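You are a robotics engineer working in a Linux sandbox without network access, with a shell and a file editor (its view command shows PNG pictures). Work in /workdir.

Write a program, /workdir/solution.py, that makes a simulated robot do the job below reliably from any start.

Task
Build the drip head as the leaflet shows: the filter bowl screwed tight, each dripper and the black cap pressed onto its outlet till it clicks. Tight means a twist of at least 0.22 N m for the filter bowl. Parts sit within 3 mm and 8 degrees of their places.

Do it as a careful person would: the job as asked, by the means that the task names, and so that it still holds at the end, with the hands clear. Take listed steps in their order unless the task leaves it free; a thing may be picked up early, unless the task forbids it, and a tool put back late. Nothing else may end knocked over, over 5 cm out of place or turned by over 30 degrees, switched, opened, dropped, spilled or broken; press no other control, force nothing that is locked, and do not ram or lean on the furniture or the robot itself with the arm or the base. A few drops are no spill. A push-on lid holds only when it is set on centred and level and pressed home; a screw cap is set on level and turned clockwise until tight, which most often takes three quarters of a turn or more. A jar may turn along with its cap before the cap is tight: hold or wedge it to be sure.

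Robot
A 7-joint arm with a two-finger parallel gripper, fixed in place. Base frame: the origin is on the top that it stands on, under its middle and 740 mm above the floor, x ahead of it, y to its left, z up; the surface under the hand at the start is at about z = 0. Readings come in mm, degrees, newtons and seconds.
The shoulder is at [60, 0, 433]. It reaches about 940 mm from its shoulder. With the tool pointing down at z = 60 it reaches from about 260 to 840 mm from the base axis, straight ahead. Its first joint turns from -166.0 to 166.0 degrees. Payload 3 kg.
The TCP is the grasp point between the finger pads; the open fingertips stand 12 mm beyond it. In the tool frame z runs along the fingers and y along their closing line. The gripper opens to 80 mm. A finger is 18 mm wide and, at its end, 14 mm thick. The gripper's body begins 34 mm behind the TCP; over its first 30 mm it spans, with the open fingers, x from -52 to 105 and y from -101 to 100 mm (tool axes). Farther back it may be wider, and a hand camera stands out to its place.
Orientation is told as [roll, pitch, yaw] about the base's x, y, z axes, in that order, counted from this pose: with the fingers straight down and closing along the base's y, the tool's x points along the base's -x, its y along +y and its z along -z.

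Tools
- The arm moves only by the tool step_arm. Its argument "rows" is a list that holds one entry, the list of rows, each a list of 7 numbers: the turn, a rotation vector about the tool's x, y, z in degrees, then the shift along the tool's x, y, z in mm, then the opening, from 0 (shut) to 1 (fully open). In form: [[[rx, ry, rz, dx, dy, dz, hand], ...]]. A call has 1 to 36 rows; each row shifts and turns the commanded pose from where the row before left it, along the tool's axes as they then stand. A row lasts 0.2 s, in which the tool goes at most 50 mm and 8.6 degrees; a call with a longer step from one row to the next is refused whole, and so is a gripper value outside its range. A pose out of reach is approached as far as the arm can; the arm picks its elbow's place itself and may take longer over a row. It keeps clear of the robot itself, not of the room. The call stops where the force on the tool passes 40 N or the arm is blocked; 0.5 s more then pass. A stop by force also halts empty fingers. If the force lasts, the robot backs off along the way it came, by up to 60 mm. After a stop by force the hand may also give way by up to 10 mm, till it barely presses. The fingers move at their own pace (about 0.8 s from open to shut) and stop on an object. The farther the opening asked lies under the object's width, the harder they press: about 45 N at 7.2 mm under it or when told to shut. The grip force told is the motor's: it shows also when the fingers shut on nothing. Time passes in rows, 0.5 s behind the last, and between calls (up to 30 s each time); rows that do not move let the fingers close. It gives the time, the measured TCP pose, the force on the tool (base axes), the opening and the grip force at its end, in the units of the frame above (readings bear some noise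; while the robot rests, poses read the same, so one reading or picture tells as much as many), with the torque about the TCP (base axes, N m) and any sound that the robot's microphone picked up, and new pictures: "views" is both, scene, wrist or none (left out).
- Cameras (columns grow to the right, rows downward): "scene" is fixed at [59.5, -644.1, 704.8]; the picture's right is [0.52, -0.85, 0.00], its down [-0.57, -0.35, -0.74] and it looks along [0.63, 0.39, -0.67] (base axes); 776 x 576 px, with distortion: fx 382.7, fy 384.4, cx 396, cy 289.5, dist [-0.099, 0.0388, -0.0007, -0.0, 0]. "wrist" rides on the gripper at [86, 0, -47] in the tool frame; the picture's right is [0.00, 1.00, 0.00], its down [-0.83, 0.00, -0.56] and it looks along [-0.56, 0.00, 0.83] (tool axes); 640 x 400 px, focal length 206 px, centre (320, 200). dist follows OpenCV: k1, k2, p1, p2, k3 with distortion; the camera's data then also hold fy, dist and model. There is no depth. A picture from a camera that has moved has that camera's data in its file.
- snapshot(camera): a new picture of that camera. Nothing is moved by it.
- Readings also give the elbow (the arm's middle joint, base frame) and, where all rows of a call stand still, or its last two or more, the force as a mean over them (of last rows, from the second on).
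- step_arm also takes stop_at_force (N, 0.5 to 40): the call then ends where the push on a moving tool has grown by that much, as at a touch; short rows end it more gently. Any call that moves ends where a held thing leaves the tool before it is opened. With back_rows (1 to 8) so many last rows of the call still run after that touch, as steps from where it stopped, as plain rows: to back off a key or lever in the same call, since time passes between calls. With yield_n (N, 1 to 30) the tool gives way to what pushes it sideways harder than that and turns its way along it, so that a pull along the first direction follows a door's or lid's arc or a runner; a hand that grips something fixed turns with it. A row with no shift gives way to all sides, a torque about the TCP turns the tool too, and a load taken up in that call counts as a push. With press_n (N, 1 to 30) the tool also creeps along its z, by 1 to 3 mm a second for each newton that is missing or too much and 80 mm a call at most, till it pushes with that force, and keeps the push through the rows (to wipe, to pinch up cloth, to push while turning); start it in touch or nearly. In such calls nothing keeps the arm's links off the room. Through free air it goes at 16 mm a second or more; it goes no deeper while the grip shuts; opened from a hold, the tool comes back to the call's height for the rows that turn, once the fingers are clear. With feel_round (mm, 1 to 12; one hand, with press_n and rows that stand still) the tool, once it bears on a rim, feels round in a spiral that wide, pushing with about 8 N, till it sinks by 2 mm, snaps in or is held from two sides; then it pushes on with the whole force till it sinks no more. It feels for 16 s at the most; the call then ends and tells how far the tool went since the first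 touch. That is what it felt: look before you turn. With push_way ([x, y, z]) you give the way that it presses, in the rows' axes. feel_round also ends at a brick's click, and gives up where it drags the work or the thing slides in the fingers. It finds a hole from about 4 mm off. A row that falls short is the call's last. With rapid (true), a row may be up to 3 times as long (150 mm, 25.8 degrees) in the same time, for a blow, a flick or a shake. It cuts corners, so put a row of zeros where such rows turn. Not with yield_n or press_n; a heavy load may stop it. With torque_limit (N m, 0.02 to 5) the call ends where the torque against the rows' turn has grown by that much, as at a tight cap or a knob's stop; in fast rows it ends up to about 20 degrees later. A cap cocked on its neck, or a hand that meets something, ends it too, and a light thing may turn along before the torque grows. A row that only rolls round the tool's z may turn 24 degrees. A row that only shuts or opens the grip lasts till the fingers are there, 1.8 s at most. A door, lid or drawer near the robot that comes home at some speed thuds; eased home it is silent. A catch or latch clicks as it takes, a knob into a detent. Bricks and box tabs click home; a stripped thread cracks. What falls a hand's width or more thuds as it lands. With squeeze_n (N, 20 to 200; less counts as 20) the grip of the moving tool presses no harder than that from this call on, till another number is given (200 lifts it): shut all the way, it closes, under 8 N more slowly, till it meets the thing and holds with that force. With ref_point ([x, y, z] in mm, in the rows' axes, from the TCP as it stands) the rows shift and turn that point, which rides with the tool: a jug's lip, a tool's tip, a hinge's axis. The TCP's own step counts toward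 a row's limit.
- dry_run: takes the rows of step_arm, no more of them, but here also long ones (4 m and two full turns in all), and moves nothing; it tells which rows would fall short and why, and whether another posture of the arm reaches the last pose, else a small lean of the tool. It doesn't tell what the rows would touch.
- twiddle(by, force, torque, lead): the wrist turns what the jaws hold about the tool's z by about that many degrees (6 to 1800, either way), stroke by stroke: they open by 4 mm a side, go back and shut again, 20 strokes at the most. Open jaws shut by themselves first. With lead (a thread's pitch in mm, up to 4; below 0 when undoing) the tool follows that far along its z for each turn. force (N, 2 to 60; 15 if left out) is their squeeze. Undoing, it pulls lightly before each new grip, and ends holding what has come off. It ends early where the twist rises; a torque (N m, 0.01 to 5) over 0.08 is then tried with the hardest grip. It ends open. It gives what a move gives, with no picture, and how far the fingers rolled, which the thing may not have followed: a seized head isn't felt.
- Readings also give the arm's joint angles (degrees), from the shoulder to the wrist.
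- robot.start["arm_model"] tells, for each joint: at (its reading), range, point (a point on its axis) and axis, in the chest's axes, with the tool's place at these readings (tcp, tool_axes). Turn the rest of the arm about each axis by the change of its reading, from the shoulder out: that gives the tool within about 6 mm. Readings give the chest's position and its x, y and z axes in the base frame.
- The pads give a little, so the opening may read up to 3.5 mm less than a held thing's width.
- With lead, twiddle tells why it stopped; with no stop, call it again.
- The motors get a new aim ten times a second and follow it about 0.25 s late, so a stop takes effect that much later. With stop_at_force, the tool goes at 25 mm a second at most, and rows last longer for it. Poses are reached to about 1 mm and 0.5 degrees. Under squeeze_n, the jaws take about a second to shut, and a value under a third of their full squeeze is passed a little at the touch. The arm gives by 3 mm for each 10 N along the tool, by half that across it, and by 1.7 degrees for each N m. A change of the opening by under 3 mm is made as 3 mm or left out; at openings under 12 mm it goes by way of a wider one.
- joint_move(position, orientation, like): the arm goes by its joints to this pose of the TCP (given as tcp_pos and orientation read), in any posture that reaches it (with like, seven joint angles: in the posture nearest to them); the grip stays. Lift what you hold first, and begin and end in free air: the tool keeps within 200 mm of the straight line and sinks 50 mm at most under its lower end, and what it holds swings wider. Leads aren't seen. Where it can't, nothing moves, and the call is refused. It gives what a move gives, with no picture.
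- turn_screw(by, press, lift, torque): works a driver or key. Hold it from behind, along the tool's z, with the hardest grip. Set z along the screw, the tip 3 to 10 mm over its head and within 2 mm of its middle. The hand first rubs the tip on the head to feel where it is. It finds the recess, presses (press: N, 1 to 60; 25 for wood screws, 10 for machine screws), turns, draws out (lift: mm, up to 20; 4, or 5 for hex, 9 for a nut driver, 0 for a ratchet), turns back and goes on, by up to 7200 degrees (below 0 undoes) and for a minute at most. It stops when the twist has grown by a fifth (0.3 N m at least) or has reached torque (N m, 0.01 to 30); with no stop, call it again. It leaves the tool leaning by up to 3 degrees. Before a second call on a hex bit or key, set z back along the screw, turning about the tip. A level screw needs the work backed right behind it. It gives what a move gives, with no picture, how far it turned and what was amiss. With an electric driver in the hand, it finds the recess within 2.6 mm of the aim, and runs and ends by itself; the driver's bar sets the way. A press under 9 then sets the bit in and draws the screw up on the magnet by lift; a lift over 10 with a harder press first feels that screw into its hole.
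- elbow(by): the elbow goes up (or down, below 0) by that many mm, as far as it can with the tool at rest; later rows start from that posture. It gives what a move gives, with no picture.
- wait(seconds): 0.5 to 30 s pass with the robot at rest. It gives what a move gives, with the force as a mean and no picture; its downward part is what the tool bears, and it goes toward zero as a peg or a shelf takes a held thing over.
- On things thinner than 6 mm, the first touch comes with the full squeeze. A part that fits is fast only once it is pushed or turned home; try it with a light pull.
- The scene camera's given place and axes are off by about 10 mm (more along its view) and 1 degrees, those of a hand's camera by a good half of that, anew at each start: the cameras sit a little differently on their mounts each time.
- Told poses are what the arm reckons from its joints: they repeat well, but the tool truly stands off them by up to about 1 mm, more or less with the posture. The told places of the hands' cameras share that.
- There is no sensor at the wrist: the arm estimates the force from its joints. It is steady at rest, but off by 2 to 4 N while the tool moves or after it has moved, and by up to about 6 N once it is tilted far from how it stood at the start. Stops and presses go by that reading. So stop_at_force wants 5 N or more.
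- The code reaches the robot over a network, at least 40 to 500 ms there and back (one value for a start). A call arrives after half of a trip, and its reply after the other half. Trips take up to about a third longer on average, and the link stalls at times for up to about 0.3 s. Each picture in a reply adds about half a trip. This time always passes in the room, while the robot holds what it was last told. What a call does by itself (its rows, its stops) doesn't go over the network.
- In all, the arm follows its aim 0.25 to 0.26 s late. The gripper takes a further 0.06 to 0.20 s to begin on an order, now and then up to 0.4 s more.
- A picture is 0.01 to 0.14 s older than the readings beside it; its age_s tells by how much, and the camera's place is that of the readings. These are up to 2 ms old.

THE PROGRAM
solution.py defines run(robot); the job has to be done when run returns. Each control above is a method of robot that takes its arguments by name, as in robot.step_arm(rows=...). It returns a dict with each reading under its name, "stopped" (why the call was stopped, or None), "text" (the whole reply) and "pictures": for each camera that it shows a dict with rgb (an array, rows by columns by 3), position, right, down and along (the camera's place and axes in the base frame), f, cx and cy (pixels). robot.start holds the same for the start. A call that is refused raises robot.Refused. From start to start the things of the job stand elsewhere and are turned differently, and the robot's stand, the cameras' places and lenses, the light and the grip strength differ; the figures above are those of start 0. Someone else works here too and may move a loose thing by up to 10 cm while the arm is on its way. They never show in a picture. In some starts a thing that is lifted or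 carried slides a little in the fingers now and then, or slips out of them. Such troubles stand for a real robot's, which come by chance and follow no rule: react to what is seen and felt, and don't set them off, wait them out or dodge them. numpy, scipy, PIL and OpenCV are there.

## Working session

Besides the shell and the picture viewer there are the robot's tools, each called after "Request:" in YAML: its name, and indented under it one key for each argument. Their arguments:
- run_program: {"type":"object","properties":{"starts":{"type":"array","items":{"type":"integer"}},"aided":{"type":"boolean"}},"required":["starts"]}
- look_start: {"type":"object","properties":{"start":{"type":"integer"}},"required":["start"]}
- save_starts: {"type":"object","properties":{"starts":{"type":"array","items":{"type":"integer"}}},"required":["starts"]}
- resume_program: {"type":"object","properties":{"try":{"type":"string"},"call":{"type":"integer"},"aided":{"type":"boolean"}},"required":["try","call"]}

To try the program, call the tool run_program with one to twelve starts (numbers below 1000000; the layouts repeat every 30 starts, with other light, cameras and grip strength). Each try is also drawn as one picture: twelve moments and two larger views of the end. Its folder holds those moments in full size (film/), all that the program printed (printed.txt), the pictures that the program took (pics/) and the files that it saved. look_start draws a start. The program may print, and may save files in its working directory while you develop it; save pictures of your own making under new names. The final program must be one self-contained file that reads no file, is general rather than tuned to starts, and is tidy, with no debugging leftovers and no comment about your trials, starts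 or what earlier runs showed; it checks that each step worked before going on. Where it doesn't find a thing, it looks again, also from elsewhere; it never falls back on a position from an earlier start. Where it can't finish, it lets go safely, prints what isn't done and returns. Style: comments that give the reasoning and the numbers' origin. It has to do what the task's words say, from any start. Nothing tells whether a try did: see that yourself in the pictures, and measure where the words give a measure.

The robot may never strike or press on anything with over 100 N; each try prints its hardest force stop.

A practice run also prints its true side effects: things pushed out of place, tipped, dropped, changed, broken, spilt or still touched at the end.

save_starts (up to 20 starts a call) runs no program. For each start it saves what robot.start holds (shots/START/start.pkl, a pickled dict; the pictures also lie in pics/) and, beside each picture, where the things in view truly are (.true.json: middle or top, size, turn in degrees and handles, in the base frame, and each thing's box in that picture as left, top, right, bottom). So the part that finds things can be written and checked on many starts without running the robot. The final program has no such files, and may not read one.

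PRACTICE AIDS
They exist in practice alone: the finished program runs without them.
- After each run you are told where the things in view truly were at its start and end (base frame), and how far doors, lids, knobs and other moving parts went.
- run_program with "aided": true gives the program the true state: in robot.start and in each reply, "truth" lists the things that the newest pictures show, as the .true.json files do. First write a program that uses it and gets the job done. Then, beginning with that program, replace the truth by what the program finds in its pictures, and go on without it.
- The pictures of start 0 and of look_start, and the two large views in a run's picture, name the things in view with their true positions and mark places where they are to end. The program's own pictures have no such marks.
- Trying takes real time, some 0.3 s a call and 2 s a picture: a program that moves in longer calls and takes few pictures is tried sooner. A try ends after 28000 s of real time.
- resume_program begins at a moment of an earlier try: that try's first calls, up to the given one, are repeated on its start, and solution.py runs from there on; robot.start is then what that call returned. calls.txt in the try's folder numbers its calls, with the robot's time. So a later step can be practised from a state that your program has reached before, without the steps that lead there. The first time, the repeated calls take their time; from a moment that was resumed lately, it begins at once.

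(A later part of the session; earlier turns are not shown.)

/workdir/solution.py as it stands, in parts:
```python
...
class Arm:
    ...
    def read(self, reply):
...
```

```bash
cd /workdir && sed -n 830,1200p solution.py
```

```text
HAND = np.vstack([grid((-20, 20), np.linspace(-90, 90, 11), (-47,), (12,)),                 # palm
                  grid((0,), np.linspace(-70, 70, 5), (-72, -120), (33,)),                  # body
                  grid((-43,), (-15, 15), (-53, -73), (11,)),                               # the camera's clamp
                  [(88, -5, -60, 17), (88, 5, -60, 17), (65, 0, -75, 11), (45, 0, -85, 11)],  # camera and stalk
                  [(0, 0, -125, 46), (0, 0, -165, 50), (0, 0, -HAND_LENGTH, 50), (0, 0, -240, 48)]])


def finger_spheres(gap):
    finger = np.vstack([grid((-9, 0, 9), (0, 14), (FINGERTIP, 2, -8), (0,)),
                        grid((-6, 6), (8, 15), (-19,), (4,)), grid((-6, 6), (8, 20), (-31,), (4,))])
    finger[:, 1] += gap / 2
    return np.vstack([finger, finger * [1, -1, 1, 1]])


def rotation(axis, angles):
    return Rotation.from_euler(axis, np.reshape(angles, (-1, 1)), degrees=True).as_matrix()


def link_frames(joints):
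    """Origins and axes of upper arm, elbow, forearm, wrist and tool for rows of joint angles."""
    q = np.atleast_2d(joints).T
    upper = rotation("z", q[0]) @ rotation("y", q[1]) @ rotation("z", q[2])
    elbow, lower = SHOULDER + upper @ UPPER_ARM, upper @ rotation("y", q[3])
    wrist, forearm = elbow + lower @ FOREARM, lower @ rotation("z", q[4])
    hand = forearm @ rotation("y", q[5])
    tcp = wrist + hand @ [-WRIST_OFFSET, 0, HAND_LENGTH]
    return (elbow, upper), (elbow, lower), (wrist, forearm), (wrist, hand), (tcp, hand @ rotation("z", q[6]))


def slack(joints):
    """Degrees to the nearest limit of these joints, which are the arm's last."""
    low, high = JOINT_LIMITS[:, -joints.shape[-1]:]
    return np.minimum(joints - low, high - joints).min(axis=-1)


def postures(poses, swivels):
    """For each swivel (degrees of the elbow to the left of its highest place) the joint angles that reach the
    poses; NaN where none do. With the last joint fixed the others follow in closed form, so that one is scanned."""
    axes = tool_axes(poses)
    last = np.arange(JOINT_LIMITS[0, 6] + 8, JOINT_LIMITS[1, 6] - 7, 3.0)
    back = rotation("z", last).transpose(0, 2, 1)
    # In the wrist's axes: the line from the shoulder to the wrist, and the way up.
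    line = np.einsum("ni,nij->nj", poses[:, :3] - SHOULDER, axes) @ back + [WRIST_OFFSET, 0, -HAND_LENGTH]
    up, span = axes[:, 2] @ back, np.linalg.norm(line, axis=-1)
    a, b = np.linalg.norm(UPPER_ARM), np.linalg.norm(FOREARM)
    with np.errstate(invalid="ignore"):
        bend = (np.arccos((span ** 2 - a ** 2 - b ** 2) / (2 * a * b))
                + np.arcsin(UPPER_ARM[0] / a) - np.arcsin(FOREARM[0] / b))
        off_line = np.arccos((b ** 2 + span ** 2 - a ** 2) / (2 * b * span)) - np.arcsin(FOREARM[0] / b)
        spread = np.arccos(np.cos(off_line) * span / np.hypot(line[..., 0], line[..., 2]))
    flex = np.arctan2(-line[..., 0], line[..., 2]) + np.array([-spread, spread])
    forearm = np.stack([-np.sin(flex), 0 * flex, np.cos(flex)], axis=-1)
    roll = np.arctan2(-line[..., 1], -line[..., 0] * np.cos(flex) - line[..., 2] * np.sin(flex))
    left = np.cross(up, line)
    swivel = np.degrees(np.arctan2(-(forearm * left).sum(axis=-1),
                                   -(forearm * np.cross(line, left)).sum(axis=-1) / span))
    outer = np.stack(np.broadcast_arrays(*np.degrees([bend + 0 * flex, -roll, flex]), last[:, None]), axis=-1)
    outer, swivel = outer.reshape(-1, len(poses), 4), swivel.reshape(-1, len(poses))
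    strain = (outer[..., 1] / 5) ** 2 + 20 * np.minimum(slack(outer) - 12, 0) ** 2
    for wanted in swivels:
        costs = np.nan_to_num((swivel - wanted) ** 2 + strain, nan=np.inf)
        q = outer[costs.argmin(axis=0), np.arange(len(poses))]
        able = costs.min(axis=0) < 55 ** 2
        q[~able] = 0
        beyond_elbow = rotation("y", q[:, 0]) @ rotation("z", q[:, 1]) @ rotation("y", q[:, 2]) @ rotation("z", q[:, 3])
        upper = axes @ beyond_elbow.transpose(0, 2, 1)
        sign = np.where(upper[:, 2, :1] > 0, -1, 1)     # the upper arm leans back rather than turning right round
        inner = [bearing(sign * upper[..., 2]), sign[:, 0] * np.degrees(np.arccos(np.clip(upper[:, 2, 2], -1, 1))),
                 bearing(sign * upper[:, 2] * [-1, 1, 1])]
        yield np.where(able[:, None], np.column_stack([*inner, q]), np.nan)


def placed(spheres, origins, axes):
    """The centres of spheres that ride with each of the frames."""
    return spheres[:, :3] @ axes.transpose(0, 2, 1) + origins[:, None]


def joint_line(start, goal, stride):
    """Postures between two others, at most `stride` mm apart, and bent so that the TCP keeps to its straight line."""
    ends, axes = link_frames([start, goal])[-1]
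    lean = np.degrees(np.linalg.norm(axes[1, :, 2] - axes[0, :, 2]))
    count = int(max(np.linalg.norm(ends[1] - ends[0]) / stride, abs(goal - start).max() / 120, lean / 40)) + 2
    between, wanted = np.linspace(start, goal, count)[1:-1], np.linspace(*ends, count)[1:-1]
    for _ in range(3 if count > 2 else 0):
        tcp = link_frames((between[:, None] + np.eye(5, 7, -1)).reshape(-1, 7))[-1][0].reshape(-1, 5, 3)
        slopes = tcp[:, 1:] - tcp[:, :1]
        damped = slopes.transpose(0, 2, 1) @ slopes + 0.3 * np.eye(3)
        between[:, :4] += (slopes @ np.linalg.solve(damped, (wanted - tcp[:, 0])[..., None]))[..., 0]
    return np.vstack([between, goal])


def risen(joints, by):
    """The posture from which the arm comes straight down by `by` into this one, turning its joints the least."""
    for _ in range(4):
        tcp, axes = link_frames(joints + 0.01 * np.eye(8, 7, -1))[-1]
        turns = Rotation.from_matrix(axes[1:] @ axes[0].T).as_rotvec(degrees=True)
        slopes = np.hstack([tcp[1:] - tcp[0], turns]) / 0.01
        joints = joints + np.linalg.pinv(slopes)[2] * by / 4
    return joints


class Solid:
    """A box, or a cylinder along its own z, given by its middle, axes and half sizes."""

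    def __init__(self, middle, axes, half, cylinder=False):
        self.middle, self.axes, self.half, self.cylinder = middle, axes, np.array(half, float), cylinder
        self.extent = abs(axes) @ self.half

    @classmethod
    def box(cls, frame, low, high):
        return cls(frame.to_base(np.add(low, high) / 2), frame.axes, np.subtract(high, low) / 2)

    @classmethod
    def rod(cls, foot, axis, radius, low, high):
        axes = np.column_stack([*circle(axis, 4)[:2], axis])
        return cls(foot + axis * (low + high) / 2, axes, (radius, radius, (high - low) / 2), True)

    def corners(self):
        if self.cylinder:
            local = np.vstack([(circle(UP, 16) + end * UP) * self.half for end in (-1, 1)])
        else:
            local = box_corners(-self.half, self.half)
        return local @ self.axes.T + self.middle

    def distance(self, points):
        local = abs((points - self.middle) @ self.axes)
        if self.cylinder:
            beyond = np.stack([np.hypot(local[..., 0], local[..., 1]), local[..., 2]], axis=-1) - self.half[1:]
        else:
            beyond = local - self.half
        return np.linalg.norm(np.maximum(beyond, 0), axis=-1) + np.minimum(beyond.max(axis=-1), 0)


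def part_solids(part):
    return [Solid.rod(part.foot, part.axis, *cylinder) for cylinder in part.shape]


def manifold_solids(frame):
    solids = [Solid.box(frame, *box) for box in (PLATE, BAR, INLET)]
    solids += [Solid.rod(frame.origin, UP, SHOULDER_R, 0, DECK), Solid.rod(frame.origin, UP, NECK_R, 0, NECK_TOP)]
    solids += [Solid.rod(frame.to_base([x, y, 0]), UP, 7.5, 0, 13) for x, y in BOLTS]
    return solids + [Solid.rod(frame.to_base([x, 0, 0]), UP, BARB_R + 1, 0, BARB_TOP) for x in OUTLETS]


def leaflet_solids(leaflet):
    """The sheet, as the face of a leaning block, and the back of its stand."""
    axes = leaflet.axes @ Rotation.from_euler("x", -SHEET_LEAN, degrees=True).as_matrix()
    middle = sheet_points(leaflet, 0, SHEET_LENGTH / 2) + axes[:, 1] * 50
    return [Solid(middle, axes, (SHEET_HALF + 2, 52, SHEET_LENGTH / 2 + 2)),
            Solid.box(leaflet, (-SHEET_HALF, 110, 0), (SHEET_HALF, STAND_DEPTH, 150))]


def nearest(solids, points, radii=0.0, most=PLENTY):
    """Distance of spheres from the nearest solid, up to `most`."""
    flat, radii = points.reshape(-1, 3), np.broadcast_to(radii, points.shape[:-1]).ravel()
    result, reach = np.full(len(flat), most), radii + most
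    x, y, z = np.ascontiguousarray(flat.T)
    for solid in solids:
        near = np.flatnonzero(abs(y - solid.middle[1]) < reach + solid.extent[1])
        near = near[(z[near] - solid.middle[2] < reach[near] + solid.extent[2])
                    & (abs(x[near] - solid.middle[0]) < reach[near] + solid.extent[0])]
        result[near] = np.minimum(result[near], solid.distance(flat[near]) - radii[near])
    return result.reshape(points.shape[:-1])


class Bench:
    """What is known to stand on the bench."""

    CELL, LEVELS = 4.0, np.arange(2.0, 64.0, 6.0)

    def __init__(self, manifold, leaflets):
        self.manifold, self.leaflets = manifold, leaflets
        self.loose, self.fitted, self.clutter, self.rails = [], [], [], []
        self.missed = []        # grasps that have failed
        self.last_seen = {}     # for a kind, where it was last dealt with
        self.decoys = {}        # and where other things stood when it was first found
        self.trim = 0.0         # is taken off the boxes round clutter, which err on the large side
        x, y = np.meshgrid(np.arange(-320.0, 660.0, self.CELL), np.arange(-340.0, 130.0, self.CELL))
        self.cells, self.tally, self.outline = manifold.to_base(np.dstack([x, y, 0 * x])), 0, None

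    def fixtures(self):
        return manifold_solids(self.manifold) + [solid for part in self.fitted for solid in part_solids(part)]

    def sheets(self):
        return [solid for leaflet in self.leaflets for solid in leaflet_solids(leaflet)]

    def obstacles(self, ignore=None):
        parts = [part for part in self.loose
                 if ignore is None or part.kind != ignore.kind or np.linalg.norm(part.middle - ignore.middle) > 12]
        return (self.fixtures() + self.sheets() + self.clutter + self.rails + [Solid.box(self.manifold, *SIGN_BOARD)]
                + [solid for part in parts for solid in part_solids(part)])

    def hand_room(self, tcp, axes, gap, solids, held=None):
        """The clearance of the fingers, and that of the hand with the spheres `held` (tool frame)."""
        hand = HAND if held is None else np.vstack([HAND, held])
        return np.column_stack([nearest(solids, placed(spheres, tcp, axes), spheres[:, 3]).min(axis=1)
                                for spheres in (finger_spheres(gap), hand)])

    def arm_room(self, joints, solids):
        """The clearance of the arm, less the 6 mm by which it may miss a posture, and the slack of its joints."""
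        centres = np.hstack([placed(link, *frame) for link, frame in zip(LINKS, link_frames(joints))])
        return np.column_stack([nearest(solids, centres, np.vstack(LINKS)[:, 3] + 6).min(axis=1),
                                np.minimum(1.5 * slack(joints), PLENTY)])

    def posture(self, poses, solids):
        """Joint angles for the poses and their arm_room. The elbow stays at its highest unless that is cramped."""
        joints, room = np.full((len(poses), 7), np.nan), np.full((len(poses), 2), -100.0)
        for trial in postures(poses, (0, -25, 25, -34, -42, -50)):
            cramped = np.flatnonzero(~np.isnan(trial[:, 0]) & (room.min(axis=1) < 15))
            if len(cramped):
                new = self.arm_room(trial[cramped], solids)
                better = new.min(axis=1) > room[cramped].min(axis=1) + 2
                joints[cramped[better]], room[cramped[better]] = trial[cramped[better]], new[better]
        return joints, room

    def room(self, poses, gap, ignore=None):
        """For each pose the clearances of fingers, hand and arm, and the slack of the joints."""
        poses, solids = np.atleast_2d(poses), self.obstacles(ignore)
        room = np.zeros((len(poses), 4))
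        room[:, :2] = self.hand_room(poses[:, :3], tool_axes(poses), gap, solids)
        free = room[:, 1] > 0
        if free.any():
            room[free, 2:] = self.posture(poses[free], solids)[1]
        return room

    def inside(self, points):
        """How far points lie inside the bench's edge."""
        return np.array([cv2.pointPolygonTest(self.outline, tuple(point[:2]), True) for point in np.atleast_2d(points)])

    def backdrop(self, view, manifold=True):
        """Mask of the manifold, the leaflets and the room beyond the bench."""
        mask = view.paint([solid.corners() for solid in self.fixtures() * manifold + self.sheets()], 2)
        corners = np.column_stack([self.outline[:, 0], np.zeros(len(self.outline))])
        return mask | ~view.paint([np.linspace(corners, np.roll(corners, 1, axis=0), 30).reshape(-1, 3)])

    def votes(self, view, unknown, levels):
        """For points at these levels over the bench: does the view see bare wood through them, or something else?"""
        seen = view.sample(np.where(unknown, np.nan, view.likeness("wood")),
                           view.project(self.cells + UP * np.reshape(levels, (-1, 1, 1, 1))), np.nan)
        return np.array([seen > 0.5, seen <= 0.5], np.int16)

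    def find_outline(self, views):
        bare, other = sum(self.votes(view, view.fingers(), 0.0) for view in views)[:, 0]
        labels = ndimage.label(ndimage.binary_opening((bare > 2 * other) & (bare > 1), iterations=2))[0]
        self.outline = cv2.convexHull(np.float32(self.cells[labels == np.bincount(labels[labels > 0]).argmax()][:, :2]))

    def carve(self, views):
        """Puts boxes round what is on the bench and is none of the parts: a point counts as taken unless bare
        wood has been seen through it."""
        for view in views:
            parts = view.paint([rim for part in self.loose for rim in part.rims()], 3)
            self.tally = self.tally + self.votes(view, view.fingers() | self.backdrop(view) | parts, self.LEVELS)
        known = self.fixtures() + self.sheets() + [solid for part in self.loose for solid in part_solids(part)]
        self.tally[1][:, nearest(known, self.cells + UP * 6) < 12] = 0
        taken = (self.tally[1] > 2) & (self.tally[0] < 1.5)
        heights = np.logical_and.accumulate(taken).sum(axis=0) * (self.LEVELS[1] - self.LEVELS[0])
        heights *= ndimage.binary_opening(heights > 0, np.ones((2, 2)))
        self.clutter = []
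        for floor, ceiling in ((0, 24), (24, 36), (36, 48), (48, 66)):
            labels, count = ndimage.label(heights > floor, np.ones((3, 3)))
            for blob in (labels == label for label in range(1, count + 1)):
                middle, size, angle = cv2.minAreaRect(np.float32(self.cells[blob][:, :2]))
                half, top = np.array(size) / 2 + self.CELL, max(min(heights[blob].max(), ceiling) + 2 - self.trim, 8)
                self.clutter.append(Solid.box(Frame(*middle, angle), (*-half, 0), (*half, top)))

    def identify(self, part):
        self.last_seen[part.kind] = part.middle
        self.decoys.setdefault(part.kind, self.cells[self.tally[1, 0] > np.maximum(self.tally[0, 0], 1)])

    def expected(self, kind):
        return self.last_seen.get(kind, self.manifold.to_base([100, -120, 0]))

    def strayed(self, kind, place):
        return np.linalg.norm((place - self.expected(kind))[:2])

    def plausible(self, kind, place):
        """Whether such a part can lie there: on the bench near the manifold, and not inside something. Other jobs
        on the bench have grey and black parts too, so those kinds are looked for only where they can have got to."""
        if kind not in COLOURS:
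            decoy = any(np.hypot(*(self.decoys.get(kind, np.zeros((0, 3))) - place)[:, :2].T) < 14)
            if decoy or self.strayed(kind, place) > (250 if kind in self.last_seen else 360):
                return False
        x = self.manifold.to_local(place)[0]
        return x < 540 and self.inside(place)[0] > -12 and nearest(self.fixtures() + self.sheets(), place[None])[0] > 1

    def convincing(self, part):
        """Shadows and other things may pass for the screen or the cap, most easily for a lying one seen at a slant.
        So these two have to match well when they are first found."""
        known = any(old.kind == part.kind and np.linalg.norm(part.middle - old.middle) < 8 for old in self.loose)
        if known or part.kind in COLOURS or part.kind in self.last_seen:
            return part.match > 0.55
        return (part.match if part.upright else trust(part)) > CERTAIN

    def observe(self, view):
        """Brings the list of loose parts up to date with a view."""
        hidden = view.fingers() | view.paint([rim for part in self.fitted for rim in part.rims()], 4)
        covered, found = self.backdrop(view) | hidden, []
        for kind, count in KIT.items():
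            count -= sum(part.kind == kind for part in self.fitted)
            known = [part for part in self.loose if part.kind == kind]
            seen = self.search(view, kind, known, found, covered, hidden) if count else []
            for old in known:
                same = [part for part in seen if np.linalg.norm(part.middle - old.middle) < 18]
                if same and trust(old) > trust(same[0]) + 0.1 and np.linalg.norm(same[0].middle - old.middle) < 8:
                    seen[seen.index(same[0])] = old
                elif (same and same[0].axis @ old.axis < -0.5
                      and (kind == "screen" or kind == "black" and same[0].upright)):
                    seen[seen.index(same[0])] = same[0].flipped()       # its ends look alike
                elif not same and not is_gone(view, old, covered, hidden):
                    seen.append(old)
            # Of look-alikes only the best and nearest are kept; the others stay clutter.
            seen.sort(key=lambda one: max(self.strayed(kind, one.middle), 150) / 1000 - one.match - 0.2 * one.clarity)
            for part in seen[:count]:
                found.append(part)
                covered = covered | view.paint(part.rims(), 1)
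        self.loose = found
        for ring in (part for part in found if part.kind == "gasket"):
            solids = self.fixtures() + [solid for part in found if part is not ring for solid in part_solids(part)]
            if nearest(solids, np.array([[*ring.middle[:2], 6.0]]))[0] < GASKET_BORE + 4:
                ring.match = min(ring.match, 0.6)       # it cannot lie flat there
            elif ring.foot[2] > 5 and trust(ring) > 0.6:
                self.rails = [Solid.box(Frame(*ring.foot[:2], self.manifold.yaw), *rail) for rail in RAILS]

    def search(self, view, kind, known, others, covered, hidden):
        seen = []
        places = [part.middle for part in known if in_sight(view, part, hidden)]
        for place in places + list(seeds(view, kind, hidden if kind in COLOURS else covered)):
            if (self.plausible(kind, place) and np.linalg.norm(place - view.place) < 540
                    and all(np.linalg.norm(place - part.middle) > 12 for part in seen + others)):
                part = fit_part(view, kind, place, covered, hidden)
                if (part is not None and self.convincing(part) and self.plausible(kind, part.middle)
                        and all(np.linalg.norm(part.middle - other.middle) > 14 for other in seen + others)):
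                    seen.append(part)
        return seen

    def certain(self):
        return [part for part in self.fitted + self.loose if part.match > CERTAIN]

    def explained(self, view):
        """Mask of where no fallen part can show."""
        rims = [rim for part in self.certain() for rim in part.rims()]
        return view.fingers() | view.paint(rims, 3) | self.backdrop(view, False)

    def stray_patch(self, view, kind):
        """Where the view shows the colour of a missing part, but no part in one of the usual stances."""
        if kind in COLOURS and sum(part.kind == kind for part in self.certain()) < KIT[kind]:
            places = [place for place in seeds(view, kind, self.explained(view)) if self.strayed(kind, place) < 250]
            return min(places, key=lambda place: self.strayed(kind, place), default=None)
        return None


# ---------------------------------------------------------------------------------------------- planning

SPREAD = 17.0       # the opening that is asked of the jaws inside the gasket


def width(kind):
    """The opening at which the jaws hold a part. The soft gasket is held from inside, on the backs of the
    fingers: that keeps it round and centres it on the tool."""
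    return 13.0 if kind == "gasket" else 2 * SHAPES[kind][1 if kind == "bowl" else 0][0]


def girth(kind):
    return 2 * SHAPES[kind][0][0]


def loose_opening(kind, margin=10.0):
    return max(width(kind) - margin, 0.0) if kind == "gasket" else width(kind) + margin


def lowest_tcp(tilt):
```

```bash
cd /workdir && sed -n 1200,1690p solution.py; tail -50 solution.py
```

```text
def lowest_tcp(tilt):
    """The height at which a tilted hand, by its fingertips, camera or clamp, comes to 1.5 mm off the bench."""
    t = np.radians(tilt)
    corners = np.array([(-9, FINGERTIP), (9, FINGERTIP), (-52, -45), (95, -48), (105, -62)])
    return 1.5 + np.max([z * np.cos(t) - x * np.sin(t) for x, z in corners], axis=0)


def all_yaws(step=15.0):
    return np.arange(-180.0, 180.0, step)


def poses_at(point, yaws, tilts):
    turns = grid(yaws, tilts)
    return np.hstack([np.tile(point, (len(turns), 1)), turns])


def in_tool(part, pose):
    """The part in the frame of the tool that grips it there."""
    axes = tool_axes(pose)
    return Part(part.kind, (part.foot - pose[:3]) @ axes, part.axis @ axes)


def in_base(held, pose):
    axes = tool_axes(pose)
    return Part(held.kind, axes @ held.foot + pose[:3], axes @ held.axis)


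def part_spheres(part):
    points = np.vstack(part.rims(10) + [part.middle + circle(part.axis, 10) * part.shape[0][0]])
    return np.column_stack([points, np.zeros(len(points))])


def effort(start, goals):
    """A rough measure of the way between poses, in mm."""
    change = abs(pose_change(start, goals))
    return np.linalg.norm(change[..., :3], axis=-1) + 2 * change[..., 3] + 2 * change[..., 4]


def penalty(room):
    """Costs rise steeply as the room shrinks; under 1.5 mm, the error of the model, a pose is ruled out."""
    return np.where(room > 1.5, (200 / np.clip(room, 1.5, 20) - 10) * [0.4, 1, 1, 0.6], np.inf).sum(axis=-1)


def cheapest(costs, extra, batch=150, most=3000):
    """The index and the total of the cheapest candidate. `extra(indices)` gives the costs that take long
    to compute; they are asked for only while they can matter."""
    order = np.argsort(costs)[:most]
    best, least = None, np.inf
    for indices in (order[start:start + batch] for start in range(0, len(order), batch)):
        if costs[indices[0]] >= least - 1:
            break
        totals = costs[indices] + extra(indices)
        if totals.min() < least:
            best, least = indices[totals.argmin()], totals.min()
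    return best, least


def find_route(bench, joints, goal, rise, gap, held=None):
    """Postures from the present one to a pose `rise` over `goal`, with the elbow placed for the way down: direct,
    or straight up, across and straight down. The hand turns either on the way or at one place of it. A held part
    goes low and in short strides, which are slow: if it slips, it does not fly far."""
    solids, start = bench.obstacles(), pose_of(*(row[0] for row in link_frames(joints)[-1]))
    last = bench.posture(goal[None], solids)[0][0]
    if np.isnan(last).any():
        raise Trouble("a place is out of reach")
    goal, last = raised(goal, rise), risen(last, rise)
    open_bench = [bench.manifold.to_base([np.clip(bench.manifold.to_local(pose[:3])[0], -50, 300), -90, 0])
                  for pose in ((start + goal) / 2, goal)]
    ways = [[start, goal], [goal], [start]]
    for place, keep in itertools.product((start[:3], goal[:3], *open_bench), (1, 0)):
        ways.append([start, *(np.array([*place, end[3], end[4] * keep]) for end in (start, goal)), goal])
    routes = [np.array([start, goal])]
    for way, lift in itertools.product(ways, (0, 20, 45, 80, 130, 200, 300)):
        route = np.array([start, *([*pose[:2], max(start[2], goal[2]) + lift, *pose[3:]] for pose in way), goal])
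        routes.append(route[np.append(effort(route[:-1], route[1:]) > 3, True) | (np.arange(len(route)) == 0)])
    height_cost = 0 if held is None else 4
    routes.sort(key=lambda route: (effort(route[:-1], route[1:]) + 30).sum() + height_cost * route[:, 2].max())
    solids = solids + [Solid.box(bench.manifold, (-500, -500, -50), (900, 500, -8))]    # the bench, nearly

    def room(path):
        return np.hstack([bench.hand_room(*link_frames(path)[-1], gap, solids, held), bench.arm_room(path, solids)])

    best, most = None, -11.5
    for route in routes:
        corners = np.vstack([joints, bench.posture(route[1:], solids)[0][:-1], last])
        if np.isnan(corners).any():
            continue
        knots = np.vstack([joint_line(a, b, 350.0 if held is None else 45.0) for a, b in zip(corners, corners[1:])])
        path = np.vstack([np.linspace(a, b, int(abs(b - a).max() / 4 + abs(b - a)[:4].max() / 3) + 2)
                          for a, b in zip([joints, *knots], knots)])
        rooms = room(path)
        # Near its ends a route cannot have more room than they have.
        swept = np.linalg.norm(np.diff(placed(HAND[:22:10], *link_frames(path)[-1]), axis=0), axis=-1).max(axis=1)
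        gone = np.append(0, swept.cumsum())[:, None]
        wanted = np.minimum(rooms[0] + gone / 12, rooms[-1] + (gone[-1] - gone) / 12) - 1
        spare = (rooms - np.minimum(wanted, [16, 16, 12, 6])).min()
        if spare >= 0:
            return knots
        if spare > most + 1.5:      # a longer route has to be clearly better
            best, most = knots, spare
    if best is None:
        raise Trouble("no clear route")
    return best


def find_lookout(bench, start, point, gap, distance, avoid=()):
    """A pose whose camera sees `point` from steeply above, past the fingers, and not from a place to avoid."""
    leans = [UP] + [unit(UP + heading(angle) * 0.4) for angle in np.arange(0.0, 360.0, 60.0)]
    eyes = np.array([point + lean * distance * farther for lean in leans for farther in (1.0, 1.3, 1.7)])
    poses = np.vstack([poses_at(eye, all_yaws(30.0), (-15, 0, 15, 30)) for eye in eyes])
    eyes, axes = poses[:, :3].copy(), tool_axes(poses)
    poses[:, :3] -= axes @ CAMERA_PLACE
    sight = unit(point - eyes)
    right, down, _ = np.einsum("ni,nij->jn", sight, axes @ CAMERA_AXES)
    rays = point + (eyes - point)[:, None] * np.linspace(0.1, 1, 16)[:, None]
    screened = nearest(bench.fixtures() + bench.sheets(), rays)
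    costs = (effort(start, poses) / 40 + np.linalg.norm(eyes - point, axis=1) / 8 + 100 * (1 + sight[:, 2])
             + 20 * np.hypot(right, down + 0.2) + 40 * (screened.min(axis=1) < 12)
             + 100 * sum(np.linalg.norm(eyes - place, axis=1) < 60 for place in avoid))
    costs[(down < -0.6) | (down > 0.1)] = np.inf
    index, _ = cheapest(costs, lambda i: 2 * penalty(bench.room(poses[i], gap) - 10))
    if index is None:
        raise Trouble("no place to look from")
    return poses[index]


@dataclass
class Move:
    """One pick and one set-down, to "mount", "turn" or "shift" a part."""
    cost: float = np.inf
    grasp: np.ndarray = None
    gap: float = 0.0
    put: np.ndarray = None
    purpose: str = ""

    def __lt__(self, other):
        return self.cost < other.cost


def best_grasps(bench, start, part, grasps, costs, spans, count):
    """The cheapest few of the grasps, each as (cost, grasp, opening). `spans` tell how wide the part is between
    the open jaws; the more they open beyond that, the more error is forgiven."""
    costs = costs + effort(start, grasps) / 100 + 80 * sum(effort(missed, grasps) < 45 for missed in bench.missed)
    palm = placed(HAND, grasps[:, :3], tool_axes(grasps))
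    neighbours = [solid for other in bench.loose if other is not part for solid in part_solids(other)]
    way_up = part_spheres(part)[:, :3] + UP * np.array([15, 30])[:, None, None]
    able = (nearest(part_solids(part), palm, HAND[:, 3]).min(axis=1) > 3) & (nearest(neighbours, way_up).min() > -1)
    found, spans = [], np.broadcast_to(spans, len(grasps))
    for span, (margin, extra) in itertools.product(np.unique(spans[able]), ((14, 0), (7, 12))):
        gap = 0.0 if part.kind == "gasket" and not part.askew else span + margin
        these = np.flatnonzero(able & (spans == span))
        if gap <= 80:
            room = np.min([bench.room(grasps[these], opening, part) for opening in {gap, gap or SPREAD}], axis=0)
            totals = costs[these] + extra + penalty(room)
            found += [(total, grasps[i], gap) for total, i in zip(totals, these) if np.isfinite(total)]
    return sorted(found, key=lambda entry: entry[0])[:count]


def grip_height(kind):
    """How far from its foot a part is gripped. The fingertips then stay off the manifold, and the palm,
    34 mm behind the TCP, off the part. The gasket stands proud of the fingertips, so that the neck can take it."""
    return {"gasket": FINGERTIP + 1.2, "screen": 46.0, "bowl": 54.0}.get(kind, 16.0)


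def upright_grasps(part, tilts=(0, 10, -10, 20, -20, 30, -30, 40)):
    """Grasps of a part that stands on either end."""
    height = part.middle[2] - part.grip_length / 2 + grip_height(part.kind)
    grasps = poses_at([*part.middle[:2], height], all_yaws(), (0, 3, 6, 9) if part.kind == "gasket" else tilts)
    grasps[:, 2] = np.maximum(height, lowest_tcp(grasps[:, 4]))
    return grasps[grasps[:, 2] < height + 3]


def plan_mount(bench, start, part, seat):
    """Takes an upright part to its seat, with the one tilt that suits both places best."""
    grasps, best = upright_grasps(part), Move()
    if part.kind == "bowl":         # it is screwed on about the fingers' axis
        grasps = grasps[grasps[:, 4] == 0]
    elif part.kind == "gasket":     # it is let go at the top of the neck
        seat = seat + UP * (NECK_TOP + 3 - DECK)
    puts = poses_at(seat + UP * grip_height(part.kind), bench.manifold.yaw + all_yaws(), np.unique(grasps[:, 4]))
    put_costs = penalty(bench.room(puts, loose_opening(part.kind), part) + [3, 0, 0, 0])
    put_costs -= np.min(put_costs, initial=1e3)
    leaning = abs(grasps[:, 4]) * (4.0 if part.kind == "gasket" else 0.4)   # its shallow grip bears little tilt
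    for cost, grasp, gap in best_grasps(bench, start, part, grasps, leaning, width(part.kind), None):
        totals = np.where(puts[:, 4] == grasp[4], cost + put_costs + effort(grasp, puts) / 50, np.inf)
        best = min(best, Move(totals.min(), grasp, gap, puts[totals.argmin()], "mount"))
    return best


def free_spots(bench, part, shunned=None):
    """Places to set a part down, with their costs: far from other things and from the bench's edge, in easy
    reach, near where it is, and outside a `shunned` circle (middle, radius)."""
    spots = bench.manifold.to_base(grid(range(-140, 420, 28), range(-225, -50, 25), (0,)))
    clear = np.full(len(spots), 100.0)
    for solid in bench.obstacles(part):
        clear = np.minimum(clear, solid.distance(spots + UP * 8) - part.shape[0][0])
    edge = bench.inside(spots) - part.shape[0][0]
    reach = np.hypot(*(spots - SHOULDER)[:, :2].T)
    costs = (np.maximum(60 - clear, 0) / 2 + np.maximum(90 - edge, 0) / 3 + np.maximum(reach - 660, 0) / 8
             + np.linalg.norm(spots - part.middle, axis=1) / 40)
    if shunned:
        costs += 100 * (np.hypot(*(spots - shunned[0])[:, :2].T) < shunned[1])
    good = np.flatnonzero((clear > 20) & (edge > 35) & (reach < 745))
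    good = good[np.argsort(costs[good])[:40]]
    return spots[good], costs[good]


def set_down(held, spot, yaw, tilt):
    """The pose that sets the held part on the bench at `spot`, and the height from which it is left to fall."""
    pose = np.array([0, 0, 0, yaw, tilt], float)
    part = in_base(held, pose)
    pose[:3] = resting(part.kind, spot, part.axis).foot - part.foot
    fall = max(lowest_tcp(tilt) - pose[2], 0)
    return raised(pose, fall), fall


def plan_put(bench, part, grasp, tilts, spots, spot_costs, yaws=None):
    """The cheapest set-down among the spots for each (tilt, cost); `yaws` may name one yaw for each spot."""
    held = in_tool(part, grasp)
    puts, costs = [np.zeros((0, 5))], [np.zeros(0)]
    for tilt, cost in tilts:
        over_origin, fall = set_down(held, np.zeros(3), 0.0, tilt)
        index, yaw = np.arange(len(spots)), yaws
        if yaws is None:
            index, yaw = np.repeat(index, len(all_yaws(20.0))), np.tile(all_yaws(20.0), len(spots))
        place = spots[index] + heading(yaw) * over_origin[0] + heading(yaw + 90) * over_origin[1] + UP * over_origin[2]
        puts.append(np.column_stack([place, yaw, np.full(len(yaw), tilt)]))
        costs.append(spot_costs[index] + cost + 3 * fall + effort(grasp, puts[-1]) / 60)
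    puts, costs = np.vstack(puts), np.concatenate(costs)
    index, cost = cheapest(costs, lambda i: penalty(bench.room(puts[i], loose_opening(part.kind), part) - 2))
    return (None if index is None else puts[index]), cost


def squared(part, grasp):
    """The part once the jaws have shut on it."""
    if abs(part.axis[2]) > 0.5 or part.kind == "gasket":
        return part
    turn = rotation("z", wrap(4 * (grasp[3] - bearing(part.axis))) / 4)[0]
    return Part(part.kind, grasp[:3] + turn @ (part.foot - grasp[:3]), turn @ part.axis)


def lying_grasps(part, along, tilts, skew=0.0):
    """Grasps of a lying part, `along` its axis from the foot, with the jaws square to it but for a skew."""
    point = part.foot + part.axis * along
    grasps = poses_at(point, bearing(part.axis) + skew + np.array([0, 180]), tilts)
    grasps[:, 2] = np.maximum(point[2], lowest_tcp(grasps[:, 4]))
    return grasps[grasps[:, 2] < point[2] + 7]


def end_grasps(part, along, tilts):
    """Grasps with the wrist leaning over a lying part's top end, from which it can be turned upright."""
    grasps = lying_grasps(part, along, tilts)
    return grasps[heading(grasps[:, 3]) @ part.axis * grasps[:, 4] > 0]


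def turned_tilts(part, grasp, goal):
    """Tilts that bring the part's axis to within 20 degrees of the elevation `goal`, with their costs; a part
    that leans less than that settles by itself. A tall one tips over sooner."""
    tilts = np.arange(-54.0, 53.0, 2.0)
    axis = tool_axes(poses_at(np.zeros(3), [0.0], tilts)) @ in_tool(part, grasp).axis
    lean = abs(np.degrees(np.arcsin(np.clip(axis[:, 2], -1, 1))) - goal) * part.grip_length / width(part.kind)
    costs = lean * 0.7 + np.maximum(tilts - 46, 0) + 3 * np.maximum(lowest_tcp(tilts) - grip_height(part.kind), 0)
    return [(tilts[i], lean[i] * 0.7) for i in np.argsort(costs)[:5:2] if lean[i] < 20]


def plan_turn(bench, start, part, grasps, goal):
    """Picks a part and sets it down with its axis at the elevation `goal`."""
    (spots, spot_costs), best = free_spots(bench, part), Move()
    span = width(part.kind) if goal else girth(part.kind)
    for cost, grasp, gap in best_grasps(bench, start, part, grasps, 0, span, 6):
        if cost < best.cost:
            put, more = plan_put(bench, part, grasp, turned_tilts(part, grasp, goal), spots, spot_costs)
            best = min(best, Move(cost + more, grasp, gap, put, "turn"))
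    return best


def ring_grasps(ring, out, slope):
    """Grasps `out` from the gasket's middle, with the jaws closing along a spoke that rises by less than `slope`."""
    spokes, tilts = circle(ring.axis, 36), (0, 15, -15, 30)
    return np.vstack([poses_at(ring.middle + spoke * out + UP * 6.3, bearing(run) + np.array([0, 180]), tilts)
                      for spoke, run in zip(spokes, np.cross(UP, spokes)) if -0.3 < spoke[2] < slope])


def loose_grasps(part):
    """Grasps that need only serve to move a part, with their costs and spans. They may be shallow, off its
    middle, or askew: the jaws then turn it square as they shut, or take a short part by its ends."""
    if part.kind == "gasket" and part.askew:
        groups = [(ring_grasps(part, GASKET_BORE + 2.5, 1.0), 0.0, 8.0),
                  (ring_grasps(part, 0.0, 0.3), 20.0, girth("gasket"))]
    elif abs(part.axis[2]) > 0.9:
        groups = [(upright_grasps(part), 0.0, width(part.kind))]
    else:
        tilts, groups = (0, 10, -10, 20, -20, 30, -30, 34, 38, -38, 45), []
        short, middle = part.grip_length < 30, part.grip_length / 2 + 2
        places = (middle, part.grip_length * 0.2, part.grip_length * 0.8)
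        for along, skew in itertools.product(places, range(-45, 120, 15)):
            off = abs(wrap(2 * skew)) / 2
            if off <= (15 if along != middle else 90 if short else 30):
                across = 2 * max(radius for radius, low, high in part.shape if low - 9 < along < high + 9)
                span = across / np.cos(np.radians(min(off, 30))) + 18 * np.tan(np.radians(min(off, 30)))
                cost = np.interp(off, (0, 15, 30, 45, 60, 90), (0, 8, 25, 70, 70, 45)) + 15 * (along != middle)
                groups.append((lying_grasps(part, along, tilts, skew), cost, round(span)))
    rises = (0,) if part.kind == "gasket" and not part.askew else (0, 3, 6)
    rows = [(*raised(grasp, rise), cost + 4 * rise + 0.2 * abs(grasp[4]), span)
            for grasps, cost, span in groups for grasp in grasps
            for rise in rises if grasp[2] + rise >= lowest_tcp(grasp[4])]
    if part.shape is DRIPPER and not part.upright:      # at the end of the reach, the pads' corners take its nozzle
        by_nozzle = end_grasps(part, part.grip_length + 15.5, (30, 38, -30))
        rows += [(*grasp, 120.0, width(part.kind)) for grasp in by_nozzle]
    return np.array(rows)[:, :5], *np.array(rows)[:, 5:].T


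def plan_shift(bench, start, part, shunned=None):
    """Carries a part that is cramped, far away or badly turned to where the next move will be easy."""
    (spots, spot_costs), headings, best = free_spots(bench, part, shunned), None, Move()
    (grasps, costs, spans), found = loose_grasps(part), []
    ahead = np.pad(heading(grasps[:, 3]), ((0, 0), (0, 2)))
    for aside in (0, 4, -4, 7.5, -7.5):     # where it must, the edge of the pads will do
        found = found or best_grasps(bench, start, part, grasps + ahead * aside, costs + 10 * abs(aside), spans, 5)
    for cost, grasp, gap in found:
        if headings is None and abs(part.axis[2]) < 0.5:
            spots, spot_costs, headings = raising_places(bench, part, spots, spot_costs)
        if cost < best.cost:
            gripped = squared(part, grasp)
            yaws = None if headings is None else wrap(headings + grasp[3] - bearing(gripped.axis))
            put, more = plan_put(bench, gripped, grasp, [(grasp[4], 0.0)], spots, spot_costs, yaws)
            best = min(best, Move(cost + more, grasp, gap, put, "shift"))
    return best


def raising_places(bench, part, spots, spot_costs):
    """Spots and headings at which a lying part can be taken to raise it, even if it ends 10 degrees off."""
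    headings = np.arange(0.0, 360.0, 10.0)
    places, costs = [], []
    for spot, spot_cost in zip(spots, spot_costs):
        grasps = poses_at(spot + UP * max(part.middle[2], lowest_tcp(45.0)), headings, (45,))
        grasps[:, :3] += heading(headings) * (grip_height(part.kind) - part.grip_length / 2)
        room = bench.room(grasps, width(part.kind) + 14, part)
        cost = penalty(np.min([room, np.roll(room, 1, axis=0), np.roll(room, -1, axis=0)], axis=0) - 3) + spot_cost
        places += [(*spot, angle) for angle in headings[np.isfinite(cost)]]
        costs += list(cost[np.isfinite(cost)])
    places = np.reshape(places, (-1, 4))
    return places[:, :3], np.array(costs), places[:, 3]


def plan_move(bench, start, part, seat, shifts=0):
    """The next move for a part. A detour counts as 35, and more with each one already made."""
    if part.askew:
        move = Move()
    elif part.upright:
        move = plan_mount(bench, start, part, seat)
    elif part.axis[2] < -0.5:
        move = plan_turn(bench, start, part, upright_grasps(part, (50, 40, -30)), 0.0)
    else:
        grasps = end_grasps(part, grip_height(part.kind) + 0.5, (35, 40, 45, 50, -34, -40))
        move = plan_turn(bench, start, part, grasps, 90.0)
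    detour = 35.0 * (1 + 2 * shifts)
    if move.cost > detour + 15:
        shift = plan_shift(bench, start, part)
        shift.cost += detour
        move = min(move, shift)
    return move


def stroke_range(bench, seat):
    """The yaw from which the hand can screw the bowl, and how far: a third of a turn if there is room."""
    point = bench.manifold.to_base(seat) + UP * grip_height("bowl")
    poses = poses_at(point, bearing(point - SHOULDER) - np.arange(-180.0, 100.0, 10.0), (0,))
    costs = penalty(np.maximum(bench.room(poses, 60.0), [PLENTY, 0, 0, 0])) + abs(poses[:, 3] - poses[:, 3].mean()) / 50
    spans = [(costs[i:i + count + 1].max() + 60 / count, poses[i, 3], 10.0 * count)
             for count in (12, 9, 6, 4) for i in range(len(poses) - count)]
    return min(spans)[1:]


# ------------------------------------------------------------------------------------------------ motion

STILL = [0.0] * 6
GIVE = 0.3      # mm that the arm gives for each newton along the tool


class Arm:
    """Moves the tool through poses [x, y, z, yaw, tilt]. `pose` is the one that is read; `aim` is the one that is
    commanded, from which rows count. Only short moves go by rows: in long ones the elbow would drift."""

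    def __init__(self, robot):
        self.robot = robot
        self.opening, self.snaps, self.level = 80.0, 0, 0.0
        self.read(robot.start)
        self.aim_at(self.pose[:3], self.axes)

    def read(self, reply):
        self.reply, self.gap = reply, reply["finger_gap"]
        self.axes = Rotation.from_euler("xyz", reply["orientation"], degrees=True).as_matrix() * [-1, 1, -1]
        self.pose = pose_of(reply["tcp_pos"] - UP * self.level, self.axes)
        self.joints = np.array(reply["joint angles"], float)
        self.snaps += "snap" in reply["text"].partition("heard:")[2]
        if reply["stopped"]:
            self.aim_at(self.pose[:3], self.axes)

    def count_heights_from(self, level):
        self.pose, self.aim = (raised(pose, self.level - level) for pose in (self.pose, self.aim))
        self.level = level

    def aim_at(self, tcp, axes):
        self.aim, self.aim_axes = pose_of(tcp, axes), axes

    def rows(self, goal, step, axes=None):
        """Rows of at most `step` mm and 7 degrees. A mere shift does not right a hand that a stop has left askew."""
        change = pose_change(self.aim, goal)
        if axes is None:
            axes = tool_axes(goal) if abs(change[3:]).max() > 1e-6 else self.aim_axes
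        turn = Rotation.from_matrix(self.aim_axes.T @ axes).as_rotvec(degrees=True)
        count = int(max(np.linalg.norm(change[:3]) / step, np.linalg.norm(turn) / 7)) + 1
        between = self.aim_axes @ Rotation.from_rotvec(np.outer(range(count), turn / count), degrees=True).as_matrix()
        return [[*turn / count, *shift] for shift in change[:3] / count @ between]

    def run(self, rows, **options):
        """Tells whether something stopped the rows."""
        rows = [[float(value) for value in (*row, self.opening / 80)] for row in rows]
        for start in range(0, len(rows), 36):
            for row in rows[start:start + 36]:
                turn = Rotation.from_rotvec(row[:3], degrees=True).as_matrix()
                self.aim_at(self.aim[:3] + self.aim_axes @ row[3:6], self.aim_axes @ turn)
            self.read(self.robot.step_arm(rows=[rows[start:start + 36]], **options))
            if self.reply["stopped"]:
                return True
        return False

    def move(self, goal):
        """A move through free air; anything that cuts it short is trouble. The arm lags by 0.25 s."""
        self.run(self.rows(goal, 40.0) + [STILL] * 2)
        self.check_arrival(goal[:3])

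    def follow(self, route):
        for joints, tcp, axes in zip(route, *link_frames(route)[-1]):
            orientation = Rotation.from_matrix(axes * [-1, 1, -1]).as_euler("xyz", degrees=True)
            try:
                reply = self.robot.joint_move(position=(tcp + UP * self.level).tolist(),
                                              orientation=orientation.tolist(), like=joints.tolist())
                self.aim_at(tcp, axes)
                self.read(reply)
            except self.robot.Refused:
                self.run(self.rows(pose_of(tcp, axes), 20.0, axes) + [STILL] * 2)
            self.check_arrival(tcp)

    def check_arrival(self, tcp):
        if self.reply["stopped"] or np.linalg.norm(self.pose[:3] - tcp) > 10:
            raise Trouble(f"a move ended early: {self.reply['stopped']}")

    def over(self, by):
        """The pose straight above or below the tool."""
        return raised(self.aim, self.pose[2] - self.aim[2] + by)

    def lift(self, by, step=25.0):
        """Tells whether something stopped it."""
        return self.run(self.rows(self.over(by), step) + [STILL])

    def feel(self, goal, force, step):
        """Moves slowly towards `goal`; tells whether something stopped it."""
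        return self.run(self.rows(goal, step), stop_at_force=force)

    def push(self, height, force):
        """Pushes down till the TCP bears with `force` at or above `height`. The arm's give is the spring:
        unlike a force control, it does not lunge when the thing yields."""
        goal = raised(self.aim, height - force * GIVE - self.aim[2])
        self.run(self.rows(goal, 0.8) + [STILL] * 2, stop_at_force=force)

    def seek_hole(self):
        self.run([STILL] * 2, press_n=8.0, push_way=(-self.axes[2]).tolist(), feel_round=3.0)
        self.aim_at(self.pose[:3], self.axes)

    def screw(self, angle, step, torque):
        """Rolls clockwise along the bowl's thread, bearing on it with about 2 N; tells whether the twist ended it."""
        count = max(round(abs(angle) / step), 1)
        rows = [[0, 0, 0, 0, 0, 2 * GIVE]] + [[0, 0, angle / count, 0, 0, angle / count / 360 * PITCH]] * count
        return self.run(rows + [STILL], torque_limit=torque)

    def grip(self, opening, **options):
        self.opening = float(np.clip(opening, 0, 80))
        self.run([STILL], **options)


# ----------------------------------------------------------------------------------------------- the job

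class Job:
    SAFE_HEIGHT = 450.0     # over the leaflets and the sign board

    def __init__(self, robot):
        self.robot, self.arm, self.lens = robot, Arm(robot), Lens()
        self.bench = self.order = self.held = None
        self.frame = None       # the manifold's, as last seen from right over it
            move = plan_move(self.bench, self.arm.pose, part, place, shifts)
            if move.grasp is None:
                self.make_room(part)
                continue
            self.pick(part, move)
            self.bench.trim = 0.0
            if move.purpose == "mount":
                return move.put
            shifts += move.purpose == "shift"
            self.put(move.put, 18.0 * part.askew)
        raise Trouble(f"no way to take the {kind} part upright")

    def fit(self, kind, seat):
        """Fits a part at its seat, a point in the manifold's frame; gives up when the same trouble keeps coming."""
        place, pose, troubles = self.bench.manifold.to_base(seat), None, []
        while len(troubles) < 12 and all(troubles.count(trouble) < 5 for trouble in troubles):
            try:
                lost_there = pose is not None and np.linalg.norm((self.bench.last_seen[kind] - place)[:2]) < 25
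                if not (lost_there and self.sits_on(kind, seat, pose)):
                    pose = self.fetch(kind, place)
                    self.set_on(kind, seat, pose[3])
                self.make_fast(kind, seat)
                self.bench.fitted.append(Part(kind, place, UP))
                del self.bench.last_seen[kind]
                return
            except Trouble as trouble:
                troubles.append(str(trouble))
                self.recover()
        raise Trouble(troubles[-1])

    def build(self):
        self.survey()
        steps = [("gasket", (0, 0, DECK)), ("screen", (0, 0, DECK)), ("bowl", (0, 0, DECK + 4))]
        for kind, seat in steps + [(kind, (x, 0, DECK)) for kind, x in zip(self.order, OUTLETS)]:
            self.fit(kind, np.array(seat, float))

    def missing(self):
        fitted = [part.kind for part in self.bench.fitted] if self.bench else []
        return [kind for kind, count in KIT.items() if fitted.count(kind) < count]


def run(robot):
    job = Job(robot)
    try:
        job.build()
        print("The drip head is built.")
    except (Trouble, robot.Refused) as trouble:
        print(f"Stopped: {trouble}. Not fitted: {', '.join(job.missing())}.")
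    finally:
        job.withdraw()
```

```bash
cd /workdir && cp solution.py dev/solution_065.py && md5sum solution.py && grep -n -i -E "note\(|mark\(|say\(|truth|open\(|pickle|trial run|start [0-9]" solution.py; python3 -c "import ast;ast.parse(open('solution.py').read())"; wc -l solution.py
```

```text
cef2bd749450672d791b2645aa3b4005  solution.py
2221 solution.py
```

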